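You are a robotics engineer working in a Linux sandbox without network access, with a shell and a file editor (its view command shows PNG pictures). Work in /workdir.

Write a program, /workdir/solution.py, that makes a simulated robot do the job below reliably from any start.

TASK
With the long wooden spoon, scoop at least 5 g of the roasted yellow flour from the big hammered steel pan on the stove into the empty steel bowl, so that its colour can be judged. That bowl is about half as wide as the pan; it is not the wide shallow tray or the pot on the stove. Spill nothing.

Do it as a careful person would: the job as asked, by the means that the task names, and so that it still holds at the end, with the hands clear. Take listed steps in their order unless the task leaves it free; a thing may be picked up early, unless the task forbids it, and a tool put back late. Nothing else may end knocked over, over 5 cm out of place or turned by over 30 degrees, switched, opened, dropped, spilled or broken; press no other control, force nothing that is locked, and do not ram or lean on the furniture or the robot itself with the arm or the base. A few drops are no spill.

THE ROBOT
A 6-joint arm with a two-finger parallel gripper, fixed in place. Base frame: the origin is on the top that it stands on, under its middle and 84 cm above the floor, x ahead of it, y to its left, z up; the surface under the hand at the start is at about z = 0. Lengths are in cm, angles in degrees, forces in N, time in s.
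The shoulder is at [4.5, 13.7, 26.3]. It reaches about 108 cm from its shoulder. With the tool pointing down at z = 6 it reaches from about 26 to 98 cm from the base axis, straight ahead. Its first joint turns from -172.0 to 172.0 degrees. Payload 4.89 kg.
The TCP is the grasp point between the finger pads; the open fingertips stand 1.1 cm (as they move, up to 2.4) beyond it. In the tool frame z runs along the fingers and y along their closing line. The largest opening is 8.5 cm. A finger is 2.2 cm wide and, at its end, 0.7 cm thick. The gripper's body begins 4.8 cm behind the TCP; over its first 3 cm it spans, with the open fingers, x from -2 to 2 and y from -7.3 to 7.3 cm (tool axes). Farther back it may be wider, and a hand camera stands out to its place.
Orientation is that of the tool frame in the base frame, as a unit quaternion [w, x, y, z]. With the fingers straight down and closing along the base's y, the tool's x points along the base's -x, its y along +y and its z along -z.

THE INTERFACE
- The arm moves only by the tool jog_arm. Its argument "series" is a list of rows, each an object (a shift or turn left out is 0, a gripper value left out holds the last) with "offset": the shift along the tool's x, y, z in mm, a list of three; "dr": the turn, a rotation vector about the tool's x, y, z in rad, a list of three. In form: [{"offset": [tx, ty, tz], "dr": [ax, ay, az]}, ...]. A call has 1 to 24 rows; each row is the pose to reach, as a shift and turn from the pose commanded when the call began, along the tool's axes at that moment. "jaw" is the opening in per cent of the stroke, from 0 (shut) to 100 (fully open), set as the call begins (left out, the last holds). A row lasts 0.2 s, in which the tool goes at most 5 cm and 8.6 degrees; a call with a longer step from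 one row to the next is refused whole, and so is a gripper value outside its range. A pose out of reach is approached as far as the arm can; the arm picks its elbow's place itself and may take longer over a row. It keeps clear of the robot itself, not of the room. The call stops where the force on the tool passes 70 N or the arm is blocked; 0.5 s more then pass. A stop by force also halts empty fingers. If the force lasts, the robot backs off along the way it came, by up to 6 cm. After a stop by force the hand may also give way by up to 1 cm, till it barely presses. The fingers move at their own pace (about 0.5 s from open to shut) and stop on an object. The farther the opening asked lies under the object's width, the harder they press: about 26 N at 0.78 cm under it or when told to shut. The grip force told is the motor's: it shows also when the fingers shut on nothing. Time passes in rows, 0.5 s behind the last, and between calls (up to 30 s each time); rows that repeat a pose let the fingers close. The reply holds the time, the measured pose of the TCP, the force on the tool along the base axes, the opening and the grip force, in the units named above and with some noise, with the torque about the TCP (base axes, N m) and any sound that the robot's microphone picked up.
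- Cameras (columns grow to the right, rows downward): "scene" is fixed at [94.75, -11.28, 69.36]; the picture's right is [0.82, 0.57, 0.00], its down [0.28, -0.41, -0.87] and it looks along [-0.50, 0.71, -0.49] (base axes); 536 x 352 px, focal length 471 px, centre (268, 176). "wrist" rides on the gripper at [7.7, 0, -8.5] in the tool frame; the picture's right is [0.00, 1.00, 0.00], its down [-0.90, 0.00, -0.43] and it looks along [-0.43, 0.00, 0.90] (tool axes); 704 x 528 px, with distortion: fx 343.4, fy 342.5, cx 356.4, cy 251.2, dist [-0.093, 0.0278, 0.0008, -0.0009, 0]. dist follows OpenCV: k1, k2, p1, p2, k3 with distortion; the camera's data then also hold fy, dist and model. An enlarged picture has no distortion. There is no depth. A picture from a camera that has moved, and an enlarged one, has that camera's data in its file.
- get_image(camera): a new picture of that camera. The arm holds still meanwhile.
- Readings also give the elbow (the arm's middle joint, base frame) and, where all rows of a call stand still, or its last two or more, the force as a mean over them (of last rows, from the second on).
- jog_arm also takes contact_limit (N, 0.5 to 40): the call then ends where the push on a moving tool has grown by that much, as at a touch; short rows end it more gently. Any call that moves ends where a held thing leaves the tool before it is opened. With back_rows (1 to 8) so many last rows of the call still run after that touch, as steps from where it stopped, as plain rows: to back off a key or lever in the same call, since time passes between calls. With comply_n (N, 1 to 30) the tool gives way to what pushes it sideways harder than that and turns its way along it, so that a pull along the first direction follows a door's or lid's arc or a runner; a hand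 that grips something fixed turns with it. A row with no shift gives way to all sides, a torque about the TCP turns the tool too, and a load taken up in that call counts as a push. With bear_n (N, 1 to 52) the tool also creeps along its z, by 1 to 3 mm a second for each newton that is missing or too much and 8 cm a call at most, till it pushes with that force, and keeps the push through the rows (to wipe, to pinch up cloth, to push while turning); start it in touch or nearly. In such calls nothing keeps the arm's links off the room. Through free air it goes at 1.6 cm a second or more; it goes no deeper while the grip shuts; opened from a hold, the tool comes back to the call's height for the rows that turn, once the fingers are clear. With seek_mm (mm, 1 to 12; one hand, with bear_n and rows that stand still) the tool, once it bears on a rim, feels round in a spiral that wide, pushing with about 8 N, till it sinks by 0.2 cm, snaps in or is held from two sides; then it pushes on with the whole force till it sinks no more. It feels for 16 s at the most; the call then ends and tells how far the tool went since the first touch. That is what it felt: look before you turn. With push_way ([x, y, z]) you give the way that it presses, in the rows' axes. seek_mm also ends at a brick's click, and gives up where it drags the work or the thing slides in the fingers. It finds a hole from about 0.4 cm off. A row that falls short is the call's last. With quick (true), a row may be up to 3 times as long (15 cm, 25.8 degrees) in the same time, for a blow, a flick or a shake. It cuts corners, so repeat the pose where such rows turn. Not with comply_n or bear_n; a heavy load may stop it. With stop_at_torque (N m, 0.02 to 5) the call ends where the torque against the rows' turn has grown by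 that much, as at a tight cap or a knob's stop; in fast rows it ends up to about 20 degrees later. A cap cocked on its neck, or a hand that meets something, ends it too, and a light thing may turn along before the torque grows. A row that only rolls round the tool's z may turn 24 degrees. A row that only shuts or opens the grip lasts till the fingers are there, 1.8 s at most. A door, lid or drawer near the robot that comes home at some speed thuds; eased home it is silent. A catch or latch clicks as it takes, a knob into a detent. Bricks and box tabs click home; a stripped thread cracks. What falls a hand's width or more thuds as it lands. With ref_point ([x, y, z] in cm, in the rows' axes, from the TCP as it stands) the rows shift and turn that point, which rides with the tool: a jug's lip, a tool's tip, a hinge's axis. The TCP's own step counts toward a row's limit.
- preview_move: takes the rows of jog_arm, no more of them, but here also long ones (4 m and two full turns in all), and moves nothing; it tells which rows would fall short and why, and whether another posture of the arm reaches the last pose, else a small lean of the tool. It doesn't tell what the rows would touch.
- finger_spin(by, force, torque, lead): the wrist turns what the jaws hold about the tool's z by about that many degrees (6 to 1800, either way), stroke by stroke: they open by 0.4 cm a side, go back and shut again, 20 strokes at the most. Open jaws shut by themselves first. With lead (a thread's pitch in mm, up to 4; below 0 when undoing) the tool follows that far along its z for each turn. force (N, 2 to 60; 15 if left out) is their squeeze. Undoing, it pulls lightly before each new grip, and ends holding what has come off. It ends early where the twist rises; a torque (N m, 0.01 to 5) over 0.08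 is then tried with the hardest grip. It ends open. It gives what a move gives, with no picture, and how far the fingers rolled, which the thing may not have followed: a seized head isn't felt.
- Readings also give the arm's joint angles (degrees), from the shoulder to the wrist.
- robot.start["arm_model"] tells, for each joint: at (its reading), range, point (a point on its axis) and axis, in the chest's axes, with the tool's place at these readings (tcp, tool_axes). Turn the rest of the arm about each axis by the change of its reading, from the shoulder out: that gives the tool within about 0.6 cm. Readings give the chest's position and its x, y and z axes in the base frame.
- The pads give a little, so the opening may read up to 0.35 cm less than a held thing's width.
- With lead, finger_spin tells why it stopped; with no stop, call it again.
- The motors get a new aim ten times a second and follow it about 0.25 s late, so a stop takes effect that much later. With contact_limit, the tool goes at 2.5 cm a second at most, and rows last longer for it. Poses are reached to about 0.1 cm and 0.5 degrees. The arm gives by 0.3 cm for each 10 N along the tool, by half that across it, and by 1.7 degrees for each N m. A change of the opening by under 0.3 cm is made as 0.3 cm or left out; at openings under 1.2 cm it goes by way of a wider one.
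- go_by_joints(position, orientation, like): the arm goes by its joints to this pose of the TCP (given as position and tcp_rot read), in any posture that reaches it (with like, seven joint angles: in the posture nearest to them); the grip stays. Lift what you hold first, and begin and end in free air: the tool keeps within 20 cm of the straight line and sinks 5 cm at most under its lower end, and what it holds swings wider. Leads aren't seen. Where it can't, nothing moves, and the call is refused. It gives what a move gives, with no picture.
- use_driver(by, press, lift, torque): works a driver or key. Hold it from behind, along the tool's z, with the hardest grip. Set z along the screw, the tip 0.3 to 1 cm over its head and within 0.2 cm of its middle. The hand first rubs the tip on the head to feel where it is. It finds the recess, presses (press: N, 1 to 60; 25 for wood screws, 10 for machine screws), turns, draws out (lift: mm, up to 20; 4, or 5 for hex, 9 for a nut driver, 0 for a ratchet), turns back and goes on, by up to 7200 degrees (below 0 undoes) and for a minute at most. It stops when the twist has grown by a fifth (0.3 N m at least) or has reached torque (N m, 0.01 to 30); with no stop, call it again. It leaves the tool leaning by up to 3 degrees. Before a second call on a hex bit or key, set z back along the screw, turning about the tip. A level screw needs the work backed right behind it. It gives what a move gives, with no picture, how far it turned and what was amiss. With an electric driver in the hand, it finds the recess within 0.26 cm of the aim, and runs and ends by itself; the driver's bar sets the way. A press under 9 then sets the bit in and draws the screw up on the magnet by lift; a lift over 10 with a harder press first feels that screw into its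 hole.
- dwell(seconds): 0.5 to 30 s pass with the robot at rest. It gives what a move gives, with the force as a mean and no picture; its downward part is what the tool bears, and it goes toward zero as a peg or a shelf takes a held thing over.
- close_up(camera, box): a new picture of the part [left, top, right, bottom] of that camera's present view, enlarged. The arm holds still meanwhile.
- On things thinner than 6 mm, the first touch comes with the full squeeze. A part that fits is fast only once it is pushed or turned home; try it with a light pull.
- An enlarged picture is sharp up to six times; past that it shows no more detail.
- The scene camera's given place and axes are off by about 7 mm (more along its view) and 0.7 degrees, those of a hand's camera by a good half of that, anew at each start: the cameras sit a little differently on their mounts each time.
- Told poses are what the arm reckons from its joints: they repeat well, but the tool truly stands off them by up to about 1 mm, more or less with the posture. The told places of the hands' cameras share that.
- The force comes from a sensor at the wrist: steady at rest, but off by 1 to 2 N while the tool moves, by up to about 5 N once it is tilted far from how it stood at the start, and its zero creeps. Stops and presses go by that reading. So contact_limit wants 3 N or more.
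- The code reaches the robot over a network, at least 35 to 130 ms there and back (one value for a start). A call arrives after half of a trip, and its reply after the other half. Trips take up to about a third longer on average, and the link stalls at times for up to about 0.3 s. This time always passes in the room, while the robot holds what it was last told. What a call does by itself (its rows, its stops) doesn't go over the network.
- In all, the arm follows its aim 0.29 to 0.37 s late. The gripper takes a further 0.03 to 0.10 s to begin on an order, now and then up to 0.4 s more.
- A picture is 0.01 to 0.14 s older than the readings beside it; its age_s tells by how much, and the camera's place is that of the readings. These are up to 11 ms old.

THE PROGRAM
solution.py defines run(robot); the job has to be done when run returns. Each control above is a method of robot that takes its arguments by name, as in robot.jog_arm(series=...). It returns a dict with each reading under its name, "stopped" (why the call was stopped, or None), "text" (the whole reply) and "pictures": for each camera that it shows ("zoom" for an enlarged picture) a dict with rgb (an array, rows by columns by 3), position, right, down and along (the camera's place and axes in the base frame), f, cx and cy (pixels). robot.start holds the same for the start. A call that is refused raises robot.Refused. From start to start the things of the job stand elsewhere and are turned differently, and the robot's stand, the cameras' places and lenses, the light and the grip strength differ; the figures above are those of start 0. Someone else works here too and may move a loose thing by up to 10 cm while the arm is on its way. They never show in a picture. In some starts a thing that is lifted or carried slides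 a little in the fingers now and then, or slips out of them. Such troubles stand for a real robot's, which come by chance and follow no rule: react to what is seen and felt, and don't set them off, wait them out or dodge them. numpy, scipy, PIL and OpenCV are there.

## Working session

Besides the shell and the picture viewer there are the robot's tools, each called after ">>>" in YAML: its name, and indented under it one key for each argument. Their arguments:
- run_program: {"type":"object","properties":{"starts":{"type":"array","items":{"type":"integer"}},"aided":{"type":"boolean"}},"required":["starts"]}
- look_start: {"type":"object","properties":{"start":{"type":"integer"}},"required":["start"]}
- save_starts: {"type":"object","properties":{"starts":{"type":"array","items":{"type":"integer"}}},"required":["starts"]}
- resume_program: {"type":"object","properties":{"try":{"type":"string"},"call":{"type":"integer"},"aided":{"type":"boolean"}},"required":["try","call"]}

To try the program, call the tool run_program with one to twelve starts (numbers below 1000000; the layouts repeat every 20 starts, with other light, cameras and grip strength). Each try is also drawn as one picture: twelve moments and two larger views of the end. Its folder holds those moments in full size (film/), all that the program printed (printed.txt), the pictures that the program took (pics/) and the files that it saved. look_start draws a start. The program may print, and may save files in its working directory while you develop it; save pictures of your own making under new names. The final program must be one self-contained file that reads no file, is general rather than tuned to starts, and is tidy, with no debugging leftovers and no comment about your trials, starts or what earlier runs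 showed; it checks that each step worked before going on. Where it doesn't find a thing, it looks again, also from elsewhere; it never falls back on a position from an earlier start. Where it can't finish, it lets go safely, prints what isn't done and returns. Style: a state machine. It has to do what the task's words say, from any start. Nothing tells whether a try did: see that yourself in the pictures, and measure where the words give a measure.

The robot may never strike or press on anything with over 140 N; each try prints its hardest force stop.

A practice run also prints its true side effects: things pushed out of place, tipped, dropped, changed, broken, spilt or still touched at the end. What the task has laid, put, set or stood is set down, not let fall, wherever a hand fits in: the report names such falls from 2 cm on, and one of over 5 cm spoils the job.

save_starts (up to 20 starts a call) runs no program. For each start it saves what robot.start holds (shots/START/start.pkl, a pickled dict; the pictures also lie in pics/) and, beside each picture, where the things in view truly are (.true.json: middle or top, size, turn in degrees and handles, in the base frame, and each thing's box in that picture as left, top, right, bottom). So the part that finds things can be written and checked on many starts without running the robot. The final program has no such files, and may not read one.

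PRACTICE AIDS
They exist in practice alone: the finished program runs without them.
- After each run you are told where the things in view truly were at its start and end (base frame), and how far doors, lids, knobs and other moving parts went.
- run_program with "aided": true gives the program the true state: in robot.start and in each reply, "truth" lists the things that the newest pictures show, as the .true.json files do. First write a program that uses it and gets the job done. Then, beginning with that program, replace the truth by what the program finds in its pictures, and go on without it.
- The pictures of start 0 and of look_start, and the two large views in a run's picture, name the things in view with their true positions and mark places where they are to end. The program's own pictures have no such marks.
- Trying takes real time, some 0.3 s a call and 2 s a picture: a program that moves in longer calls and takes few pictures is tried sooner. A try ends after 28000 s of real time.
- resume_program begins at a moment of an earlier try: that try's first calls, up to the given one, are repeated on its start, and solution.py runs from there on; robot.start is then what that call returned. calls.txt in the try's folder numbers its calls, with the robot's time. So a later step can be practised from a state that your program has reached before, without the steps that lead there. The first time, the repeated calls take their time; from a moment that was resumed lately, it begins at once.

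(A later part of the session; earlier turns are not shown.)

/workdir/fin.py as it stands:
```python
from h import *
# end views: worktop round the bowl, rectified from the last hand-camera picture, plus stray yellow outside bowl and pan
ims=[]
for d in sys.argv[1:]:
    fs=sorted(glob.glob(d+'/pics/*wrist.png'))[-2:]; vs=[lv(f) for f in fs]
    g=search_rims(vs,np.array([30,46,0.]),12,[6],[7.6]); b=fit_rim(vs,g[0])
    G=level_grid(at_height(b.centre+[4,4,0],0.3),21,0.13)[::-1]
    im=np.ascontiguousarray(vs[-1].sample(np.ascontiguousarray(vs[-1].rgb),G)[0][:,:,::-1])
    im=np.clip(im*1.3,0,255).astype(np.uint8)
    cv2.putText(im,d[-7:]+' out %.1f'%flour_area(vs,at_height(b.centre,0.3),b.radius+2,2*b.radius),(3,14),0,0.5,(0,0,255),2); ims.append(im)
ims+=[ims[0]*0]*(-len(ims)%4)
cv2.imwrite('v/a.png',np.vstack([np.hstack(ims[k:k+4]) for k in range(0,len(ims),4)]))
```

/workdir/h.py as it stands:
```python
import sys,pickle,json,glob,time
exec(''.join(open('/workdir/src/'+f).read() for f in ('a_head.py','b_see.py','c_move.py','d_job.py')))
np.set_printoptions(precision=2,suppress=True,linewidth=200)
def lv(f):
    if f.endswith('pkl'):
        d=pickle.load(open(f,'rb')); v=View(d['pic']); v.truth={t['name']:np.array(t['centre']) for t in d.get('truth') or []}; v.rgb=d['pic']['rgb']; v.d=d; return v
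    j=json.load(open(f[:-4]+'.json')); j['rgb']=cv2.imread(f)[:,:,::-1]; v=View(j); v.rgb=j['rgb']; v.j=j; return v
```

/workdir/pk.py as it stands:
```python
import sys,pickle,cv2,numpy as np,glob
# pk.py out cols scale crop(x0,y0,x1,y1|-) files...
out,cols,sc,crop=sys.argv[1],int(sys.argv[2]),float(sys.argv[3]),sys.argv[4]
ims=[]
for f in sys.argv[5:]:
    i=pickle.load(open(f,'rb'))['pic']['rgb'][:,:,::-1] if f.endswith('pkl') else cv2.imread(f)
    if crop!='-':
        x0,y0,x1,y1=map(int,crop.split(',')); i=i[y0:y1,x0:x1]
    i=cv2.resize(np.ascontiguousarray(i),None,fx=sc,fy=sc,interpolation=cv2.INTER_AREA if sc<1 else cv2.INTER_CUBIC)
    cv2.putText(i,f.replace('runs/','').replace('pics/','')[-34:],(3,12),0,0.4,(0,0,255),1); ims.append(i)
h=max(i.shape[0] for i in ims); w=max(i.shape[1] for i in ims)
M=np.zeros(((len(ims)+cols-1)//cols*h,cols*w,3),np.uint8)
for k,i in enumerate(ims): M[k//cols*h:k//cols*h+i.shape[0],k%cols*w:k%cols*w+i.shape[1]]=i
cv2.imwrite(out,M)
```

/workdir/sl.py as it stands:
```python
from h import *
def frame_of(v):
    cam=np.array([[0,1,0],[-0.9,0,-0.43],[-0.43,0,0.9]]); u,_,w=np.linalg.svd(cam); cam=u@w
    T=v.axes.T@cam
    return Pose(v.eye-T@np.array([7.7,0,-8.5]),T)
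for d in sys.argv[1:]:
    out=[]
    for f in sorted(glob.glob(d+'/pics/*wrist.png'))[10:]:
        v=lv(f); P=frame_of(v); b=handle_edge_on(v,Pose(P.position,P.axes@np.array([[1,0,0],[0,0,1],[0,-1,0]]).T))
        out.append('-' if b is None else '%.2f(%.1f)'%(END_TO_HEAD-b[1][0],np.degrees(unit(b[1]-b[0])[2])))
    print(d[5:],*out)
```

View /workdir/v/a.png

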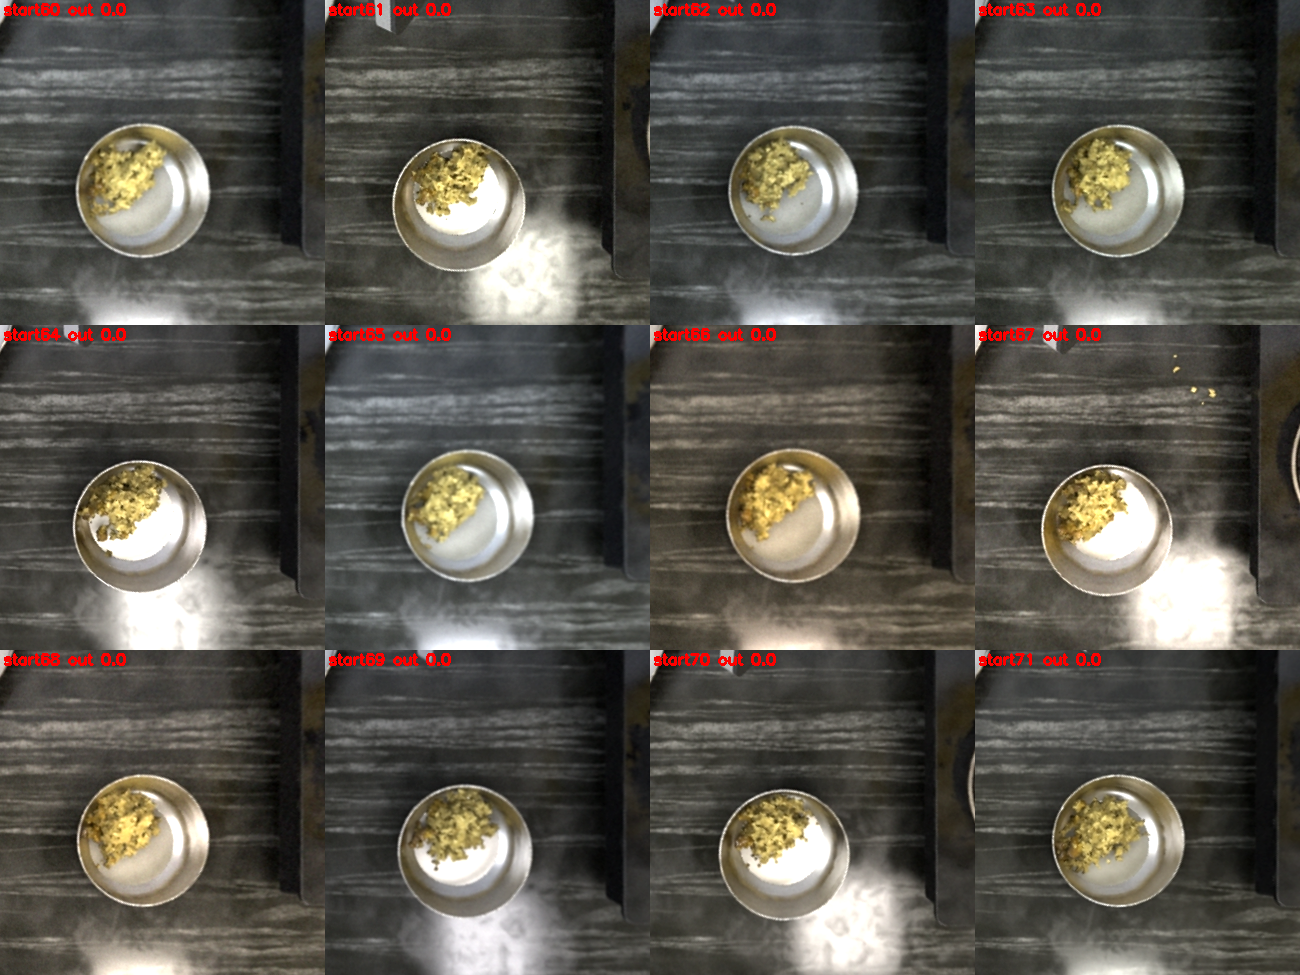

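>>> run_program:
  starts: [72,73,74,75,76,77,78,79,80,81,82,83]

```text
start 72: the program ran to its end; ended at 81 s after 49 calls; force stops 0; side effects: none; picture: runs/033_start72/film.png
truly, at the start (base frame, cm): wooden spoon middle [72.8, 48.3, 18.8], turned -26.0 degrees; hammered steel kadhai pan middle [65.0, 55.0, 16.1], turned 0.0 degrees; large steel bowl middle [35.0, 46.0, 3.0], turned 0.0 degrees
truly, at the end (base frame, cm): wooden spoon middle [73.1, 48.4, 19.0], turned -25.0 degrees; hammered steel kadhai pan middle [65.0, 55.0, 16.1], turned 0.0 degrees; large steel bowl middle [35.0, 46.0, 3.0], turned 0.0 degrees; dial middle [32.0, 77.0, 4.8], turned to 0.0 degrees (shut 0.0, open 355.0); kitchen timer middle [32.0, 77.0, 1.7], turned -12.0 degrees; black pan support middle [64.7, 54.2, 10.3], turned 36.0 degrees
truly, parts that move: pot tongs handle turns from -6 (shut) to 35 (open) degrees: -6 at the start, -6 to -6 on the way, -6 at the end; left gas knob turns from 0 (shut) to 180 (open) degrees: -0 at the start, -0 to -0 on the way, -0 at the end; dial turns from 0 (shut) to 355 (open) degrees: 0 at the start, 0 to 0 on the way, 0 at the end; middle gas knob turns from 0 (shut) to 180 (open) degrees: -0 at the start, -0 to -0 on the way, -0 at the end; right gas knob turns from 0 (shut) to 180 (open) degrees: -0 at the start, -0 to -0 on the way, -0 at the end; lighter plunger slides from 0 (shut) to 14 (open) mm: -0 at the start, -0 to -0 on the way, -0 at the end
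flour covers 47 cm2 of the bowl's floor

start 73: the program ran to its end; ended at 83 s after 50 calls; force stops 0; side effects: none; picture: runs/033_start73/film.png
truly, at the start (base frame, cm): wooden spoon middle [72.8, 48.3, 18.8], turned -26.0 degrees; hammered steel kadhai pan middle [65.0, 55.0, 16.1], turned 0.0 degrees; large steel bowl middle [35.0, 46.0, 3.0], turned 0.0 degrees; steel almond bowl middle [41.5, 21.5, 2.0], turned 0.0 degrees; steel cashew bowl middle [30.5, 22.0, 2.0], turned 0.0 degrees; pot tongs handle middle [64.1, 31.0, 1.3], turned to -6.0 degrees (shut -6.0, open 35.0); steel pot tongs middle [62.8, 28.6, 1.6], turned -119.0 degrees
truly, at the end (base frame, cm): wooden spoon middle [73.1, 48.5, 19.0], turned -25.0 degrees; hammered steel kadhai pan middle [65.0, 55.0, 16.1], turned 0.0 degrees; large steel bowl middle [35.0, 46.0, 3.0], turned 0.0 degrees; dial middle [32.0, 77.0, 4.8], turned to 0.0 degrees (shut 0.0, open 355.0); kitchen timer middle [32.0, 77.0, 1.7], turned -12.0 degrees; black pan support middle [64.7, 54.2, 10.3], turned 36.0 degrees
truly, parts that move: pot tongs handle turns from -6 (shut) to 35 (open) degrees: -6 at the start, -6 to -6 on the way, -6 at the end; dial turns from 0 (shut) to 355 (open) degrees: 0 at the start, 0 to 0 on the way, 0 at the end; left gas knob turns from 0 (shut) to 180 (open) degrees: -0 at the start, -0 to -0 on the way, -0 at the end; middle gas knob turns from 0 (shut) to 180 (open) degrees: -0 at the start, -0 to -0 on the way, -0 at the end; right gas knob turns from 0 (shut) to 180 (open) degrees: -0 at the start, -0 to -0 on the way, -0 at the end; lighter plunger slides from 0 (shut) to 14 (open) mm: -0 at the start, -0 to -0 on the way, -0 at the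 end
flour covers 49 cm2 of the bowl's floor

start 74: the program ran to its end; ended at 80 s after 50 calls; force stops 0; side effects: none; picture: runs/033_start74/film.png
truly, at the start (base frame, cm): wooden spoon middle [72.8, 48.3, 18.8], turned -26.0 degrees; hammered steel kadhai pan middle [65.0, 55.0, 16.1], turned 0.0 degrees; large steel bowl middle [35.0, 46.0, 3.0], turned 0.0 degrees; steel almond bowl middle [41.5, 21.5, 2.0], turned 0.0 degrees; pot tongs handle middle [64.1, 31.0, 1.3], turned to -6.0 degrees (shut -6.0, open 35.0); steel pot tongs middle [62.8, 28.6, 1.6], turned -119.0 degrees; steel cashew bowl middle [30.5, 22.0, 2.0], turned 0.0 degrees; steel ghee spoon middle [87.0, 21.1, 3.5], turned -50.0 degrees
truly, at the end (base frame, cm): wooden spoon middle [72.9, 48.5, 19.0], turned -24.0 degrees; hammered steel kadhai pan middle [65.0, 55.0, 16.1], turned 0.0 degrees; large steel bowl middle [35.0, 46.0, 3.0], turned 0.0 degrees
truly, parts that move: pot tongs handle turns from -6 (shut) to 35 (open) degrees: -6 at the start, -6 to -6 on the way, -6 at the end; left gas knob turns from 0 (shut) to 180 (open) degrees: -0 at the start, -0 to -0 on the way, -0 at the end; dial turns from 0 (shut) to 355 (open) degrees: 0 at the start, 0 to 0 on the way, 0 at the end; middle gas knob turns from 0 (shut) to 180 (open) degrees: -0 at the start, -0 to -0 on the way, -0 at the end; right gas knob turns from 0 (shut) to 180 (open) degrees: -0 at the start, -0 to -0 on the way, -0 at the end; lighter plunger slides from 0 (shut) to 14 (open) mm: -0 at the start, -0 to -0 on the way, -0 at the end
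flour covers 47 cm2 of the bowl's floor

start 75: the program ran to its end; ended at 81 s after 49 calls; force stops 0; side effects: none; picture: runs/033_start75/film.png
truly, at the start (base frame, cm): wooden spoon middle [72.8, 48.3, 18.8], turned -26.0 degrees; hammered steel kadhai pan middle [65.0, 55.0, 16.1], turned 0.0 degrees; large steel bowl middle [35.0, 46.0, 3.0], turned 0.0 degrees; steel cashew bowl middle [30.5, 22.0, 2.0], turned 0.0 degrees; steel almond bowl middle [41.5, 21.5, 2.0], turned 0.0 degrees
truly, at the end (base frame, cm): wooden spoon middle [73.0, 48.4, 19.0], turned -25.0 degrees; hammered steel kadhai pan middle [65.0, 55.0, 16.1], turned 0.0 degrees; large steel bowl middle [35.0, 46.0, 3.0], turned 0.0 degrees
truly, parts that move: pot tongs handle turns from -6 (shut) to 35 (open) degrees: -6 at the start, -6 to -6 on the way, -6 at the end; dial turns from 0 (shut) to 355 (open) degrees: 0 at the start, 0 to 0 on the way, 0 at the end; left gas knob turns from 0 (shut) to 180 (open) degrees: -0 at the start, -0 to -0 on the way, -0 at the end; middle gas knob turns from 0 (shut) to 180 (open) degrees: -0 at the start, -0 to -0 on the way, -0 at the end; right gas knob turns from 0 (shut) to 180 (open) degrees: -0 at the start, -0 to -0 on the way, -0 at the end; lighter plunger slides from 0 (shut) to 14 (open) mm: -0 at the start, -0 to -0 on the way, -0 at the end
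flour covers 50 cm2 of the bowl's floor

start 76: the program ran to its end; ended at 81 s after 50 calls; force stops 0; side effects: none; picture: runs/033_start76/film.png
truly, at the start (base frame, cm): wooden spoon middle [72.8, 48.3, 18.8], turned -26.0 degrees; hammered steel kadhai pan middle [65.0, 55.0, 16.1], turned 0.0 degrees; large steel bowl middle [35.0, 46.0, 3.0], turned 0.0 degrees
truly, at the end (base frame, cm): wooden spoon middle [73.1, 48.5, 19.1], turned -25.0 degrees; hammered steel kadhai pan middle [65.0, 55.0, 16.1], turned 0.0 degrees; large steel bowl middle [35.0, 46.0, 3.0], turned 0.0 degrees; dial middle [32.0, 77.0, 4.8], turned to 0.0 degrees (shut 0.0, open 355.0); black pan support middle [64.7, 54.2, 10.3], turned 36.0 degrees; kitchen timer middle [32.0, 77.0, 1.7], turned -12.0 degrees
truly, parts that move: pot tongs handle turns from -6 (shut) to 35 (open) degrees: -6 at the start, -6 to -6 on the way, -6 at the end; left gas knob turns from 0 (shut) to 180 (open) degrees: -0 at the start, -0 to -0 on the way, -0 at the end; dial turns from 0 (shut) to 355 (open) degrees: 0 at the start, 0 to 0 on the way, 0 at the end; middle gas knob turns from 0 (shut) to 180 (open) degrees: -0 at the start, -0 to -0 on the way, -0 at the end; right gas knob turns from 0 (shut) to 180 (open) degrees: -0 at the start, -0 to -0 on the way, -0 at the end; lighter plunger slides from 0 (shut) to 14 (open) mm: -0 at the start, -0 to -0 on the way, -0 at the end
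flour covers 44 cm2 of the bowl's floor

start 77: the program ran to its end; ended at 81 s after 50 calls; force stops 0; side effects: none; picture: runs/033_start77/film.png
truly, at the start (base frame, cm): wooden spoon middle [72.8, 48.3, 18.8], turned -26.0 degrees; hammered steel kadhai pan middle [65.0, 55.0, 16.1], turned 0.0 degrees; large steel bowl middle [35.0, 46.0, 3.0], turned 0.0 degrees; steel almond bowl middle [41.5, 21.5, 2.0], turned 0.0 degrees; steel cashew bowl middle [30.5, 22.0, 2.0], turned 0.0 degrees; pot tongs handle middle [64.1, 31.0, 1.3], turned to -6.0 degrees (shut -6.0, open 35.0); steel pot tongs middle [62.8, 28.6, 1.6], turned -119.0 degrees; steel raisin bowl middle [19.5, 21.0, 2.0], turned 0.0 degrees
truly, at the end (base frame, cm): wooden spoon middle [73.0, 48.2, 19.0], turned -26.0 degrees; hammered steel kadhai pan middle [65.0, 55.0, 16.1], turned 0.0 degrees; large steel bowl middle [35.0, 46.0, 3.0], turned 0.0 degrees
truly, parts that move: pot tongs handle turns from -6 (shut) to 35 (open) degrees: -6 at the start, -6 to -6 on the way, -6 at the end; left gas knob turns from 0 (shut) to 180 (open) degrees: -0 at the start, -0 to -0 on the way, -0 at the end; dial turns from 0 (shut) to 355 (open) degrees: 0 at the start, 0 to 0 on the way, 0 at the end; middle gas knob turns from 0 (shut) to 180 (open) degrees: -0 at the start, -0 to -0 on the way, -0 at the end; right gas knob turns from 0 (shut) to 180 (open) degrees: -0 at the start, -0 to -0 on the way, -0 at the end; lighter plunger slides from 0 (shut) to 14 (open) mm: -0 at the start, -0 to -0 on the way, -0 at the end
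flour covers 52 cm2 of the bowl's floor

start 78: the program ran to its end; ended at 77 s after 49 calls; force stops 0; side effects: none; picture: runs/033_start78/film.png
truly, at the start (base frame, cm): wooden spoon middle [72.8, 48.3, 18.8], turned -26.0 degrees; hammered steel kadhai pan middle [65.0, 55.0, 16.1], turned 0.0 degrees; large steel bowl middle [35.0, 46.0, 3.0], turned 0.0 degrees; pot tongs handle middle [64.1, 31.0, 1.3], turned to -6.0 degrees (shut -6.0, open 35.0); steel pot tongs middle [62.8, 28.6, 1.6], turned -119.0 degrees; steel almond bowl middle [41.5, 21.5, 2.0], turned 0.0 degrees; black pan support middle [64.7, 54.2, 10.3], turned 36.0 degrees
truly, at the end (base frame, cm): wooden spoon middle [73.0, 48.4, 19.1], turned -25.0 degrees; hammered steel kadhai pan middle [65.0, 55.0, 16.1], turned 0.0 degrees; large steel bowl middle [35.0, 46.0, 3.0], turned 0.0 degrees; dial middle [32.0, 77.0, 4.8], turned to 0.0 degrees (shut 0.0, open 355.0); black pan support middle [64.7, 54.2, 10.3], turned 36.0 degrees; kitchen timer middle [32.0, 77.0, 1.7], turned -12.0 degrees
truly, parts that move: pot tongs handle turns from -6 (shut) to 35 (open) degrees: -6 at the start, -6 to -6 on the way, -6 at the end; left gas knob turns from 0 (shut) to 180 (open) degrees: -0 at the start, -0 to -0 on the way, -0 at the end; dial turns from 0 (shut) to 355 (open) degrees: 0 at the start, 0 to 0 on the way, 0 at the end; middle gas knob turns from 0 (shut) to 180 (open) degrees: -0 at the start, -0 to -0 on the way, -0 at the end; right gas knob turns from 0 (shut) to 180 (open) degrees: -0 at the start, -0 to -0 on the way, -0 at the end; lighter plunger slides from 0 (shut) to 14 (open) mm: -0 at the start, -0 to -0 on the way, -0 at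 the end
flour covers 43 cm2 of the bowl's floor

start 79: the program ran to its end; ended at 80 s after 49 calls; force stops 0; side effects: none; picture: runs/033_start79/film.png
truly, at the start (base frame, cm): wooden spoon middle [67.8, 48.3, 18.8], turned -26.0 degrees; hammered steel kadhai pan middle [60.0, 55.0, 16.1], turned 0.0 degrees; large steel bowl middle [30.0, 46.0, 3.0], turned 0.0 degrees
truly, at the end (base frame, cm): wooden spoon middle [68.1, 48.4, 19.1], turned -24.0 degrees; hammered steel kadhai pan middle [60.0, 55.0, 16.1], turned 0.0 degrees; large steel bowl middle [30.0, 46.0, 3.0], turned 0.0 degrees
truly, parts that move: left gas knob turns from 0 (shut) to 180 (open) degrees: -0 at the start, -0 to -0 on the way, -0 at the end; pot tongs handle turns from -6 (shut) to 35 (open) degrees: -6 at the start, -6 to -6 on the way, -6 at the end; middle gas knob turns from 0 (shut) to 180 (open) degrees: -0 at the start, -0 to -0 on the way, -0 at the end; dial turns from 0 (shut) to 355 (open) degrees: 0 at the start, 0 to 0 on the way, 0 at the end; right gas knob turns from 0 (shut) to 180 (open) degrees: -0 at the start, -0 to -0 on the way, -0 at the end; lighter plunger slides from 0 (shut) to 14 (open) mm: -0 at the start, -0 to -0 on the way, -0 at the end
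flour covers 45 cm2 of the bowl's floor

start 80: the program ran to its end; ended at 86 s after 49 calls; force stops 0; side effects: none; picture: runs/033_start80/film.png
truly, at the start (base frame, cm): wooden spoon middle [72.8, 48.3, 18.8], turned -26.0 degrees; hammered steel kadhai pan middle [65.0, 55.0, 16.1], turned 0.0 degrees; large steel bowl middle [35.0, 46.0, 3.0], turned 0.0 degrees; wide steel mixing tray middle [6.0, 74.0, 2.0], turned 0.0 degrees; big steel spoon middle [4.0, 44.3, 0.2], turned 12.0 degrees; dial middle [32.0, 77.0, 4.8], turned to 0.0 degrees (shut 0.0, open 355.0)
truly, at the end (base frame, cm): wooden spoon middle [73.0, 48.5, 19.1], turned -26.0 degrees; hammered steel kadhai pan middle [65.0, 55.0, 16.1], turned 0.0 degrees; large steel bowl middle [35.0, 46.0, 3.0], turned 0.0 degrees; dial middle [32.0, 77.0, 4.8], turned to 0.0 degrees (shut 0.0, open 355.0); black pan support middle [64.7, 54.2, 10.3], turned 36.0 degrees; kitchen timer middle [32.0, 77.0, 1.7], turned -12.0 degrees
truly, parts that move: dial turns from 0 (shut) to 355 (open) degrees: 0 at the start, 0 to 0 on the way, 0 at the end; pot tongs handle turns from -6 (shut) to 35 (open) degrees: -6 at the start, -6 to -6 on the way, -6 at the end; left gas knob turns from 0 (shut) to 180 (open) degrees: -0 at the start, -0 to -0 on the way, -0 at the end; middle gas knob turns from 0 (shut) to 180 (open) degrees: -0 at the start, -0 to -0 on the way, -0 at the end; right gas knob turns from 0 (shut) to 180 (open) degrees: -0 at the start, -0 to -0 on the way, -0 at the end; lighter plunger slides from 0 (shut) to 14 (open) mm: -0 at the start, -0 to -0 on the way, -0 at the end
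flour covers 47 cm2 of the bowl's floor

start 81: the program ran to its end; ended at 81 s after 49 calls; force stops 0; side effects: none; picture: runs/033_start81/film.png
truly, at the start (base frame, cm): wooden spoon middle [62.8, 48.3, 18.8], turned -26.0 degrees; hammered steel kadhai pan middle [55.0, 55.0, 16.1], turned 0.0 degrees; large steel bowl middle [25.0, 46.0, 3.0], turned 0.0 degrees; steel almond bowl middle [31.5, 21.5, 2.0], turned 0.0 degrees; steel cashew bowl middle [20.5, 22.0, 2.0], turned 0.0 degrees; pot tongs handle middle [54.1, 31.0, 1.3], turned to -6.0 degrees (shut -6.0, open 35.0); steel pot tongs middle [52.8, 28.6, 1.6], turned -119.0 degrees; black pan support middle [54.7, 54.2, 10.3], turned 36.0 degrees; steel raisin bowl middle [9.5, 21.0, 2.0], turned 0.0 degrees
truly, at the end (base frame, cm): wooden spoon middle [63.0, 48.2, 19.1], turned -22.0 degrees; hammered steel kadhai pan middle [55.0, 55.0, 16.1], turned 0.0 degrees; large steel bowl middle [25.0, 46.0, 3.0], turned 0.0 degrees; dial middle [22.0, 77.0, 4.8], turned to 0.0 degrees (shut 0.0, open 355.0); kitchen timer middle [22.0, 77.0, 1.7], turned -12.0 degrees
truly, parts that move: pot tongs handle turns from -6 (shut) to 35 (open) degrees: -6 at the start, -6 to -6 on the way, -6 at the end; left gas knob turns from 0 (shut) to 180 (open) degrees: -0 at the start, -0 to -0 on the way, -0 at the end; middle gas knob turns from 0 (shut) to 180 (open) degrees: -0 at the start, -0 to -0 on the way, -0 at the end; dial turns from 0 (shut) to 355 (open) degrees: 0 at the start, 0 to 0 on the way, 0 at the end; right gas knob turns from 0 (shut) to 180 (open) degrees: -0 at the start, -0 to -0 on the way, -0 at the end; lighter plunger slides from 0 (shut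) to 14 (open) mm: -0 at the start, -0 to -0 on the way, -0 at the end
flour covers 46 cm2 of the bowl's floor

start 82: the program ran to its end; ended at 79 s after 49 calls; force stops 0; side effects: none; picture: runs/033_start82/film.png
truly, at the start (base frame, cm): wooden spoon middle [72.8, 48.3, 18.8], turned -26.0 degrees; hammered steel kadhai pan middle [65.0, 55.0, 16.1], turned 0.0 degrees; large steel bowl middle [35.0, 46.0, 3.0], turned 0.0 degrees
truly, at the end (base frame, cm): wooden spoon middle [73.0, 48.4, 19.1], turned -24.0 degrees; hammered steel kadhai pan middle [65.0, 55.0, 16.1], turned 0.0 degrees; large steel bowl middle [35.0, 46.0, 3.0], turned 0.0 degrees; dial middle [32.0, 77.0, 4.8], turned to 0.0 degrees (shut 0.0, open 355.0); black pan support middle [64.7, 54.2, 10.3], turned 36.0 degrees; kitchen timer middle [32.0, 77.0, 1.7], turned -12.0 degrees
truly, parts that move: left gas knob turns from 0 (shut) to 180 (open) degrees: -0 at the start, -0 to -0 on the way, -0 at the end; pot tongs handle turns from -6 (shut) to 35 (open) degrees: -6 at the start, -6 to -6 on the way, -6 at the end; dial turns from 0 (shut) to 355 (open) degrees: 0 at the start, 0 to 0 on the way, 0 at the end; middle gas knob turns from 0 (shut) to 180 (open) degrees: -0 at the start, -0 to -0 on the way, -0 at the end; right gas knob turns from 0 (shut) to 180 (open) degrees: -0 at the start, -0 to -0 on the way, -0 at the end; lighter plunger slides from 0 (shut) to 14 (open) mm: -0 at the start, -0 to -0 on the way, -0 at the end
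flour covers 51 cm2 of the bowl's floor

start 83: the program ran to its end; ended at 76 s after 49 calls; force stops 0; side effects: none; picture: runs/033_start83/film.png
truly, at the start (base frame, cm): wooden spoon middle [67.8, 48.3, 18.8], turned -26.0 degrees; hammered steel kadhai pan middle [60.0, 55.0, 16.1], turned 0.0 degrees; large steel bowl middle [30.0, 46.0, 3.0], turned 0.0 degrees
truly, at the end (base frame, cm): wooden spoon middle [67.8, 48.5, 19.0], turned -25.0 degrees; hammered steel kadhai pan middle [60.0, 55.0, 16.1], turned 0.0 degrees; large steel bowl middle [30.0, 46.0, 3.0], turned 0.0 degrees; dial middle [27.0, 77.0, 4.8], turned to 0.0 degrees (shut 0.0, open 355.0); kitchen timer middle [27.0, 77.0, 1.7], turned -12.0 degrees; left brass burner middle [59.7, 54.2, 10.3], turned 0.0 degrees; black pan support middle [59.7, 54.2, 10.3], turned 36.0 degrees
truly, parts that move: left gas knob turns from 0 (shut) to 180 (open) degrees: -0 at the start, -0 to -0 on the way, -0 at the end; pot tongs handle turns from -6 (shut) to 35 (open) degrees: -6 at the start, -6 to -6 on the way, -6 at the end; dial turns from 0 (shut) to 355 (open) degrees: 0 at the start, 0 to 0 on the way, 0 at the end; middle gas knob turns from 0 (shut) to 180 (open) degrees: -0 at the start, -0 to -0 on the way, -0 at the end; right gas knob turns from 0 (shut) to 180 (open) degrees: -0 at the start, -0 to -0 on the way, -0 at the end
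flour covers 52 cm2 of the bowl's floor
```

```bash
cd /workdir && cmp solution.py runs/033_start83/solution.py && cmp solution.py runs/032_start60/solution.py && echo same; python3 fin.py runs/033_*; python3 sl.py runs/033_*; ls runs/032_start67/pics | grep png | tr '\n' ' '; python3 pk.py v/b.png 3 0.7 - $(ls runs/032_start67/pics/*zoom.png) $(ls runs/032_start67/film/* | tail -1)
```

```text
same
033_start72 20.55(0.2) 20.55(-0.4) 20.51(0.0) 20.55(-0.4) 20.40(-1.9) - -
033_start73 20.64(-0.7) 20.64(-0.8) 19.70(-0.3) 19.75(-0.7) 19.71(-2.4) - -
033_start74 20.51(0.3) 20.53(-0.4) 20.49(0.0) 20.53(-0.5) 20.44(-2.4) - -
033_start75 20.66(-0.5) 20.68(-0.7) 20.62(-0.3) 20.68(-1.0) 20.65(-2.4) - -
033_start76 20.57(0.4) 20.59(0.2) 20.55(0.5) 20.57(-0.1) 20.45(-2.9) - -
033_start77 20.60(-1.0) 20.62(-0.4) 20.57(-0.1) 20.62(-0.5) 20.57(-1.6) - -
033_start78 20.66(-0.5) 20.66(-0.6) 20.64(-0.4) 20.66(-0.7) 20.52(-2.4) - -
033_start79 20.44(-0.2) 20.46(0.1) 20.41(0.2) 20.46(-0.2) 20.31(-1.7) - -
033_start80 20.53(-1.1) 20.55(-1.1) 20.51(-0.8) 20.55(-1.4) 20.38(-3.7) - -
033_start81 20.55(-0.4) 20.57(-0.4) 20.51(-0.1) 20.55(-0.6) 20.32(-2.7) - -
033_start82 20.60(-0.6) 20.61(-0.9) 20.57(-0.6) 20.61(-1.0) 20.39(-3.3) - -
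033_start83 20.53(-0.6) 20.53(-0.8) 21.07(-0.4) 21.57(-1.3) 21.33(-3.4) - -
000_scene.png 000_wrist.png 001_scene.png 004_wrist.png 007_wrist.png 010_wrist.png 012_wrist.png 015_wrist.png 016_zoom.png 018_wrist.png 021_wrist.png 023_wrist.png 028_wrist.png 033_wrist.png 037_wrist.png 039_wrist.png 040_zoom.png 046_wrist.png 052_wrist.png 060_wrist.png 062_wrist.png 063_zoom.png 066_wrist.png 068_wrist.png 070_wrist.png 075_wrist.png 080_wrist.png 090_wrist.png 092_wrist.png 093_zoom.png 098_wrist.png 105_wrist.png 112_wrist.png 114_wrist.png 
```

View /workdir/v/a.png

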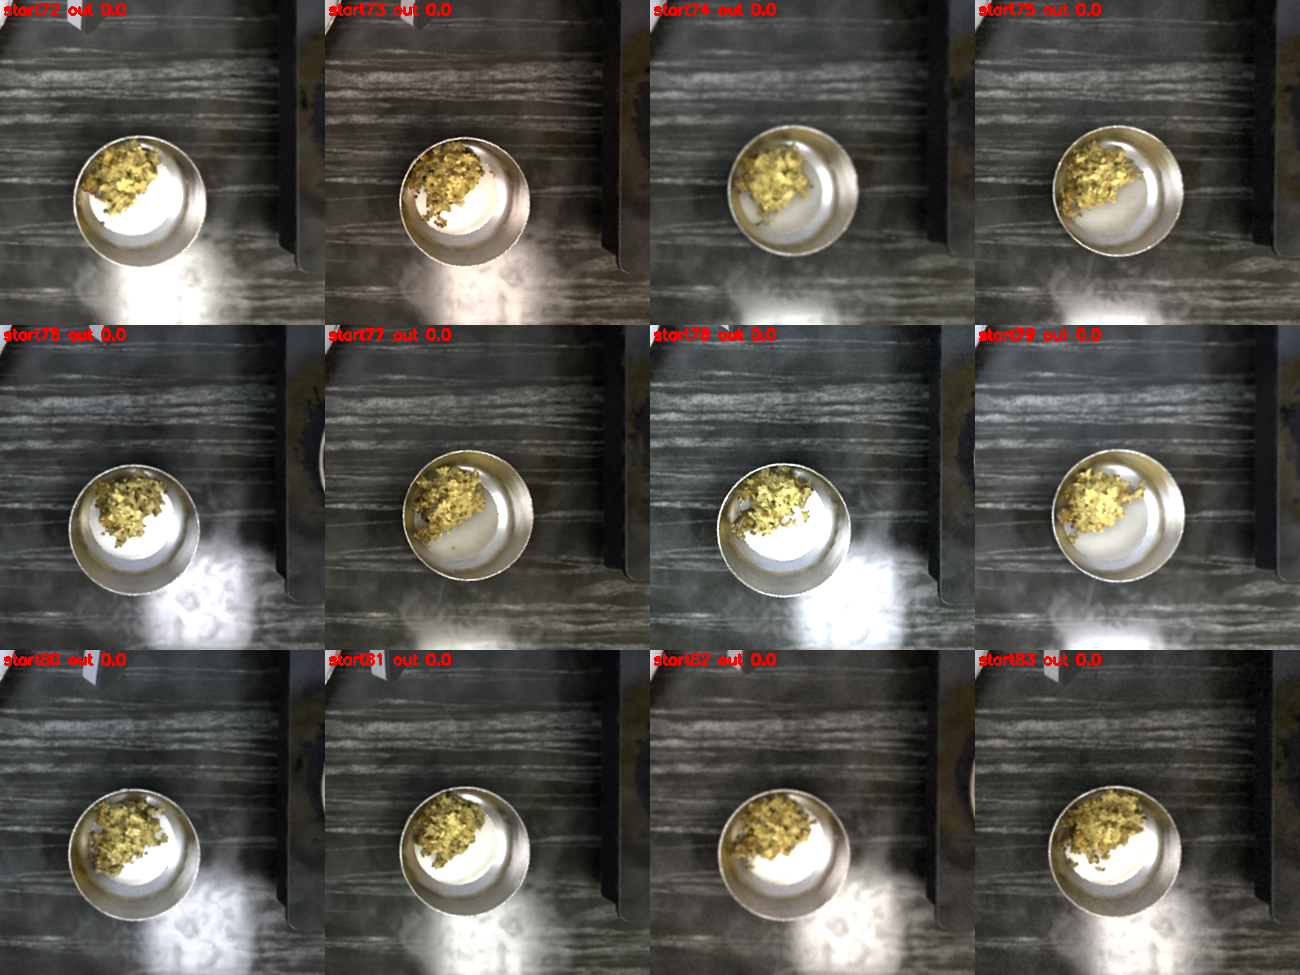

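View /workdir/v/b.png

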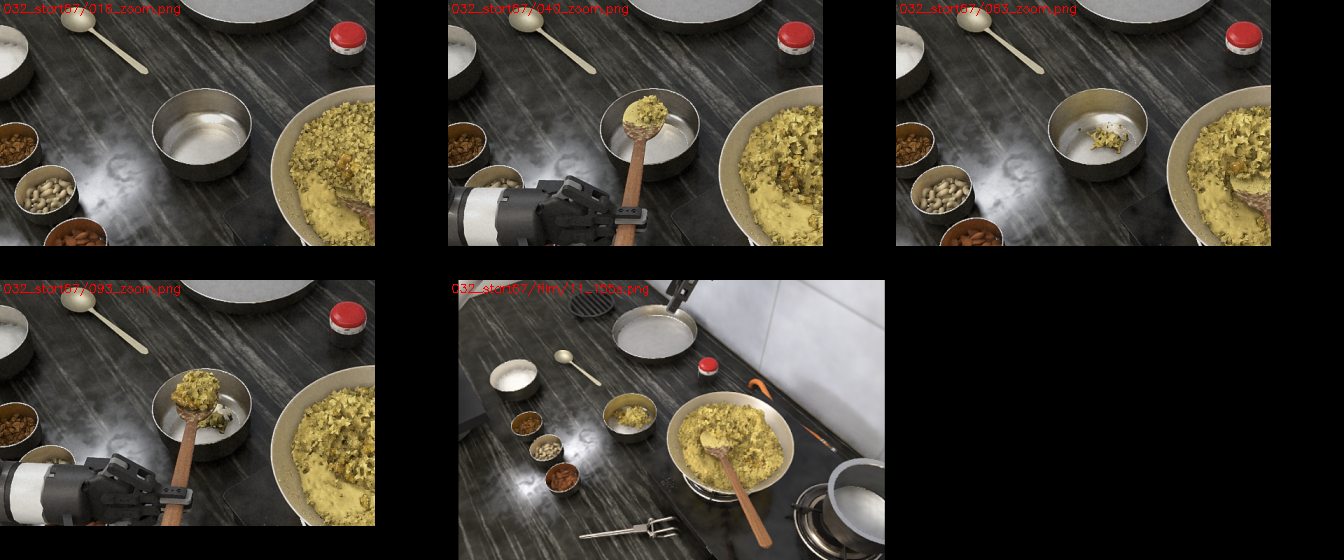

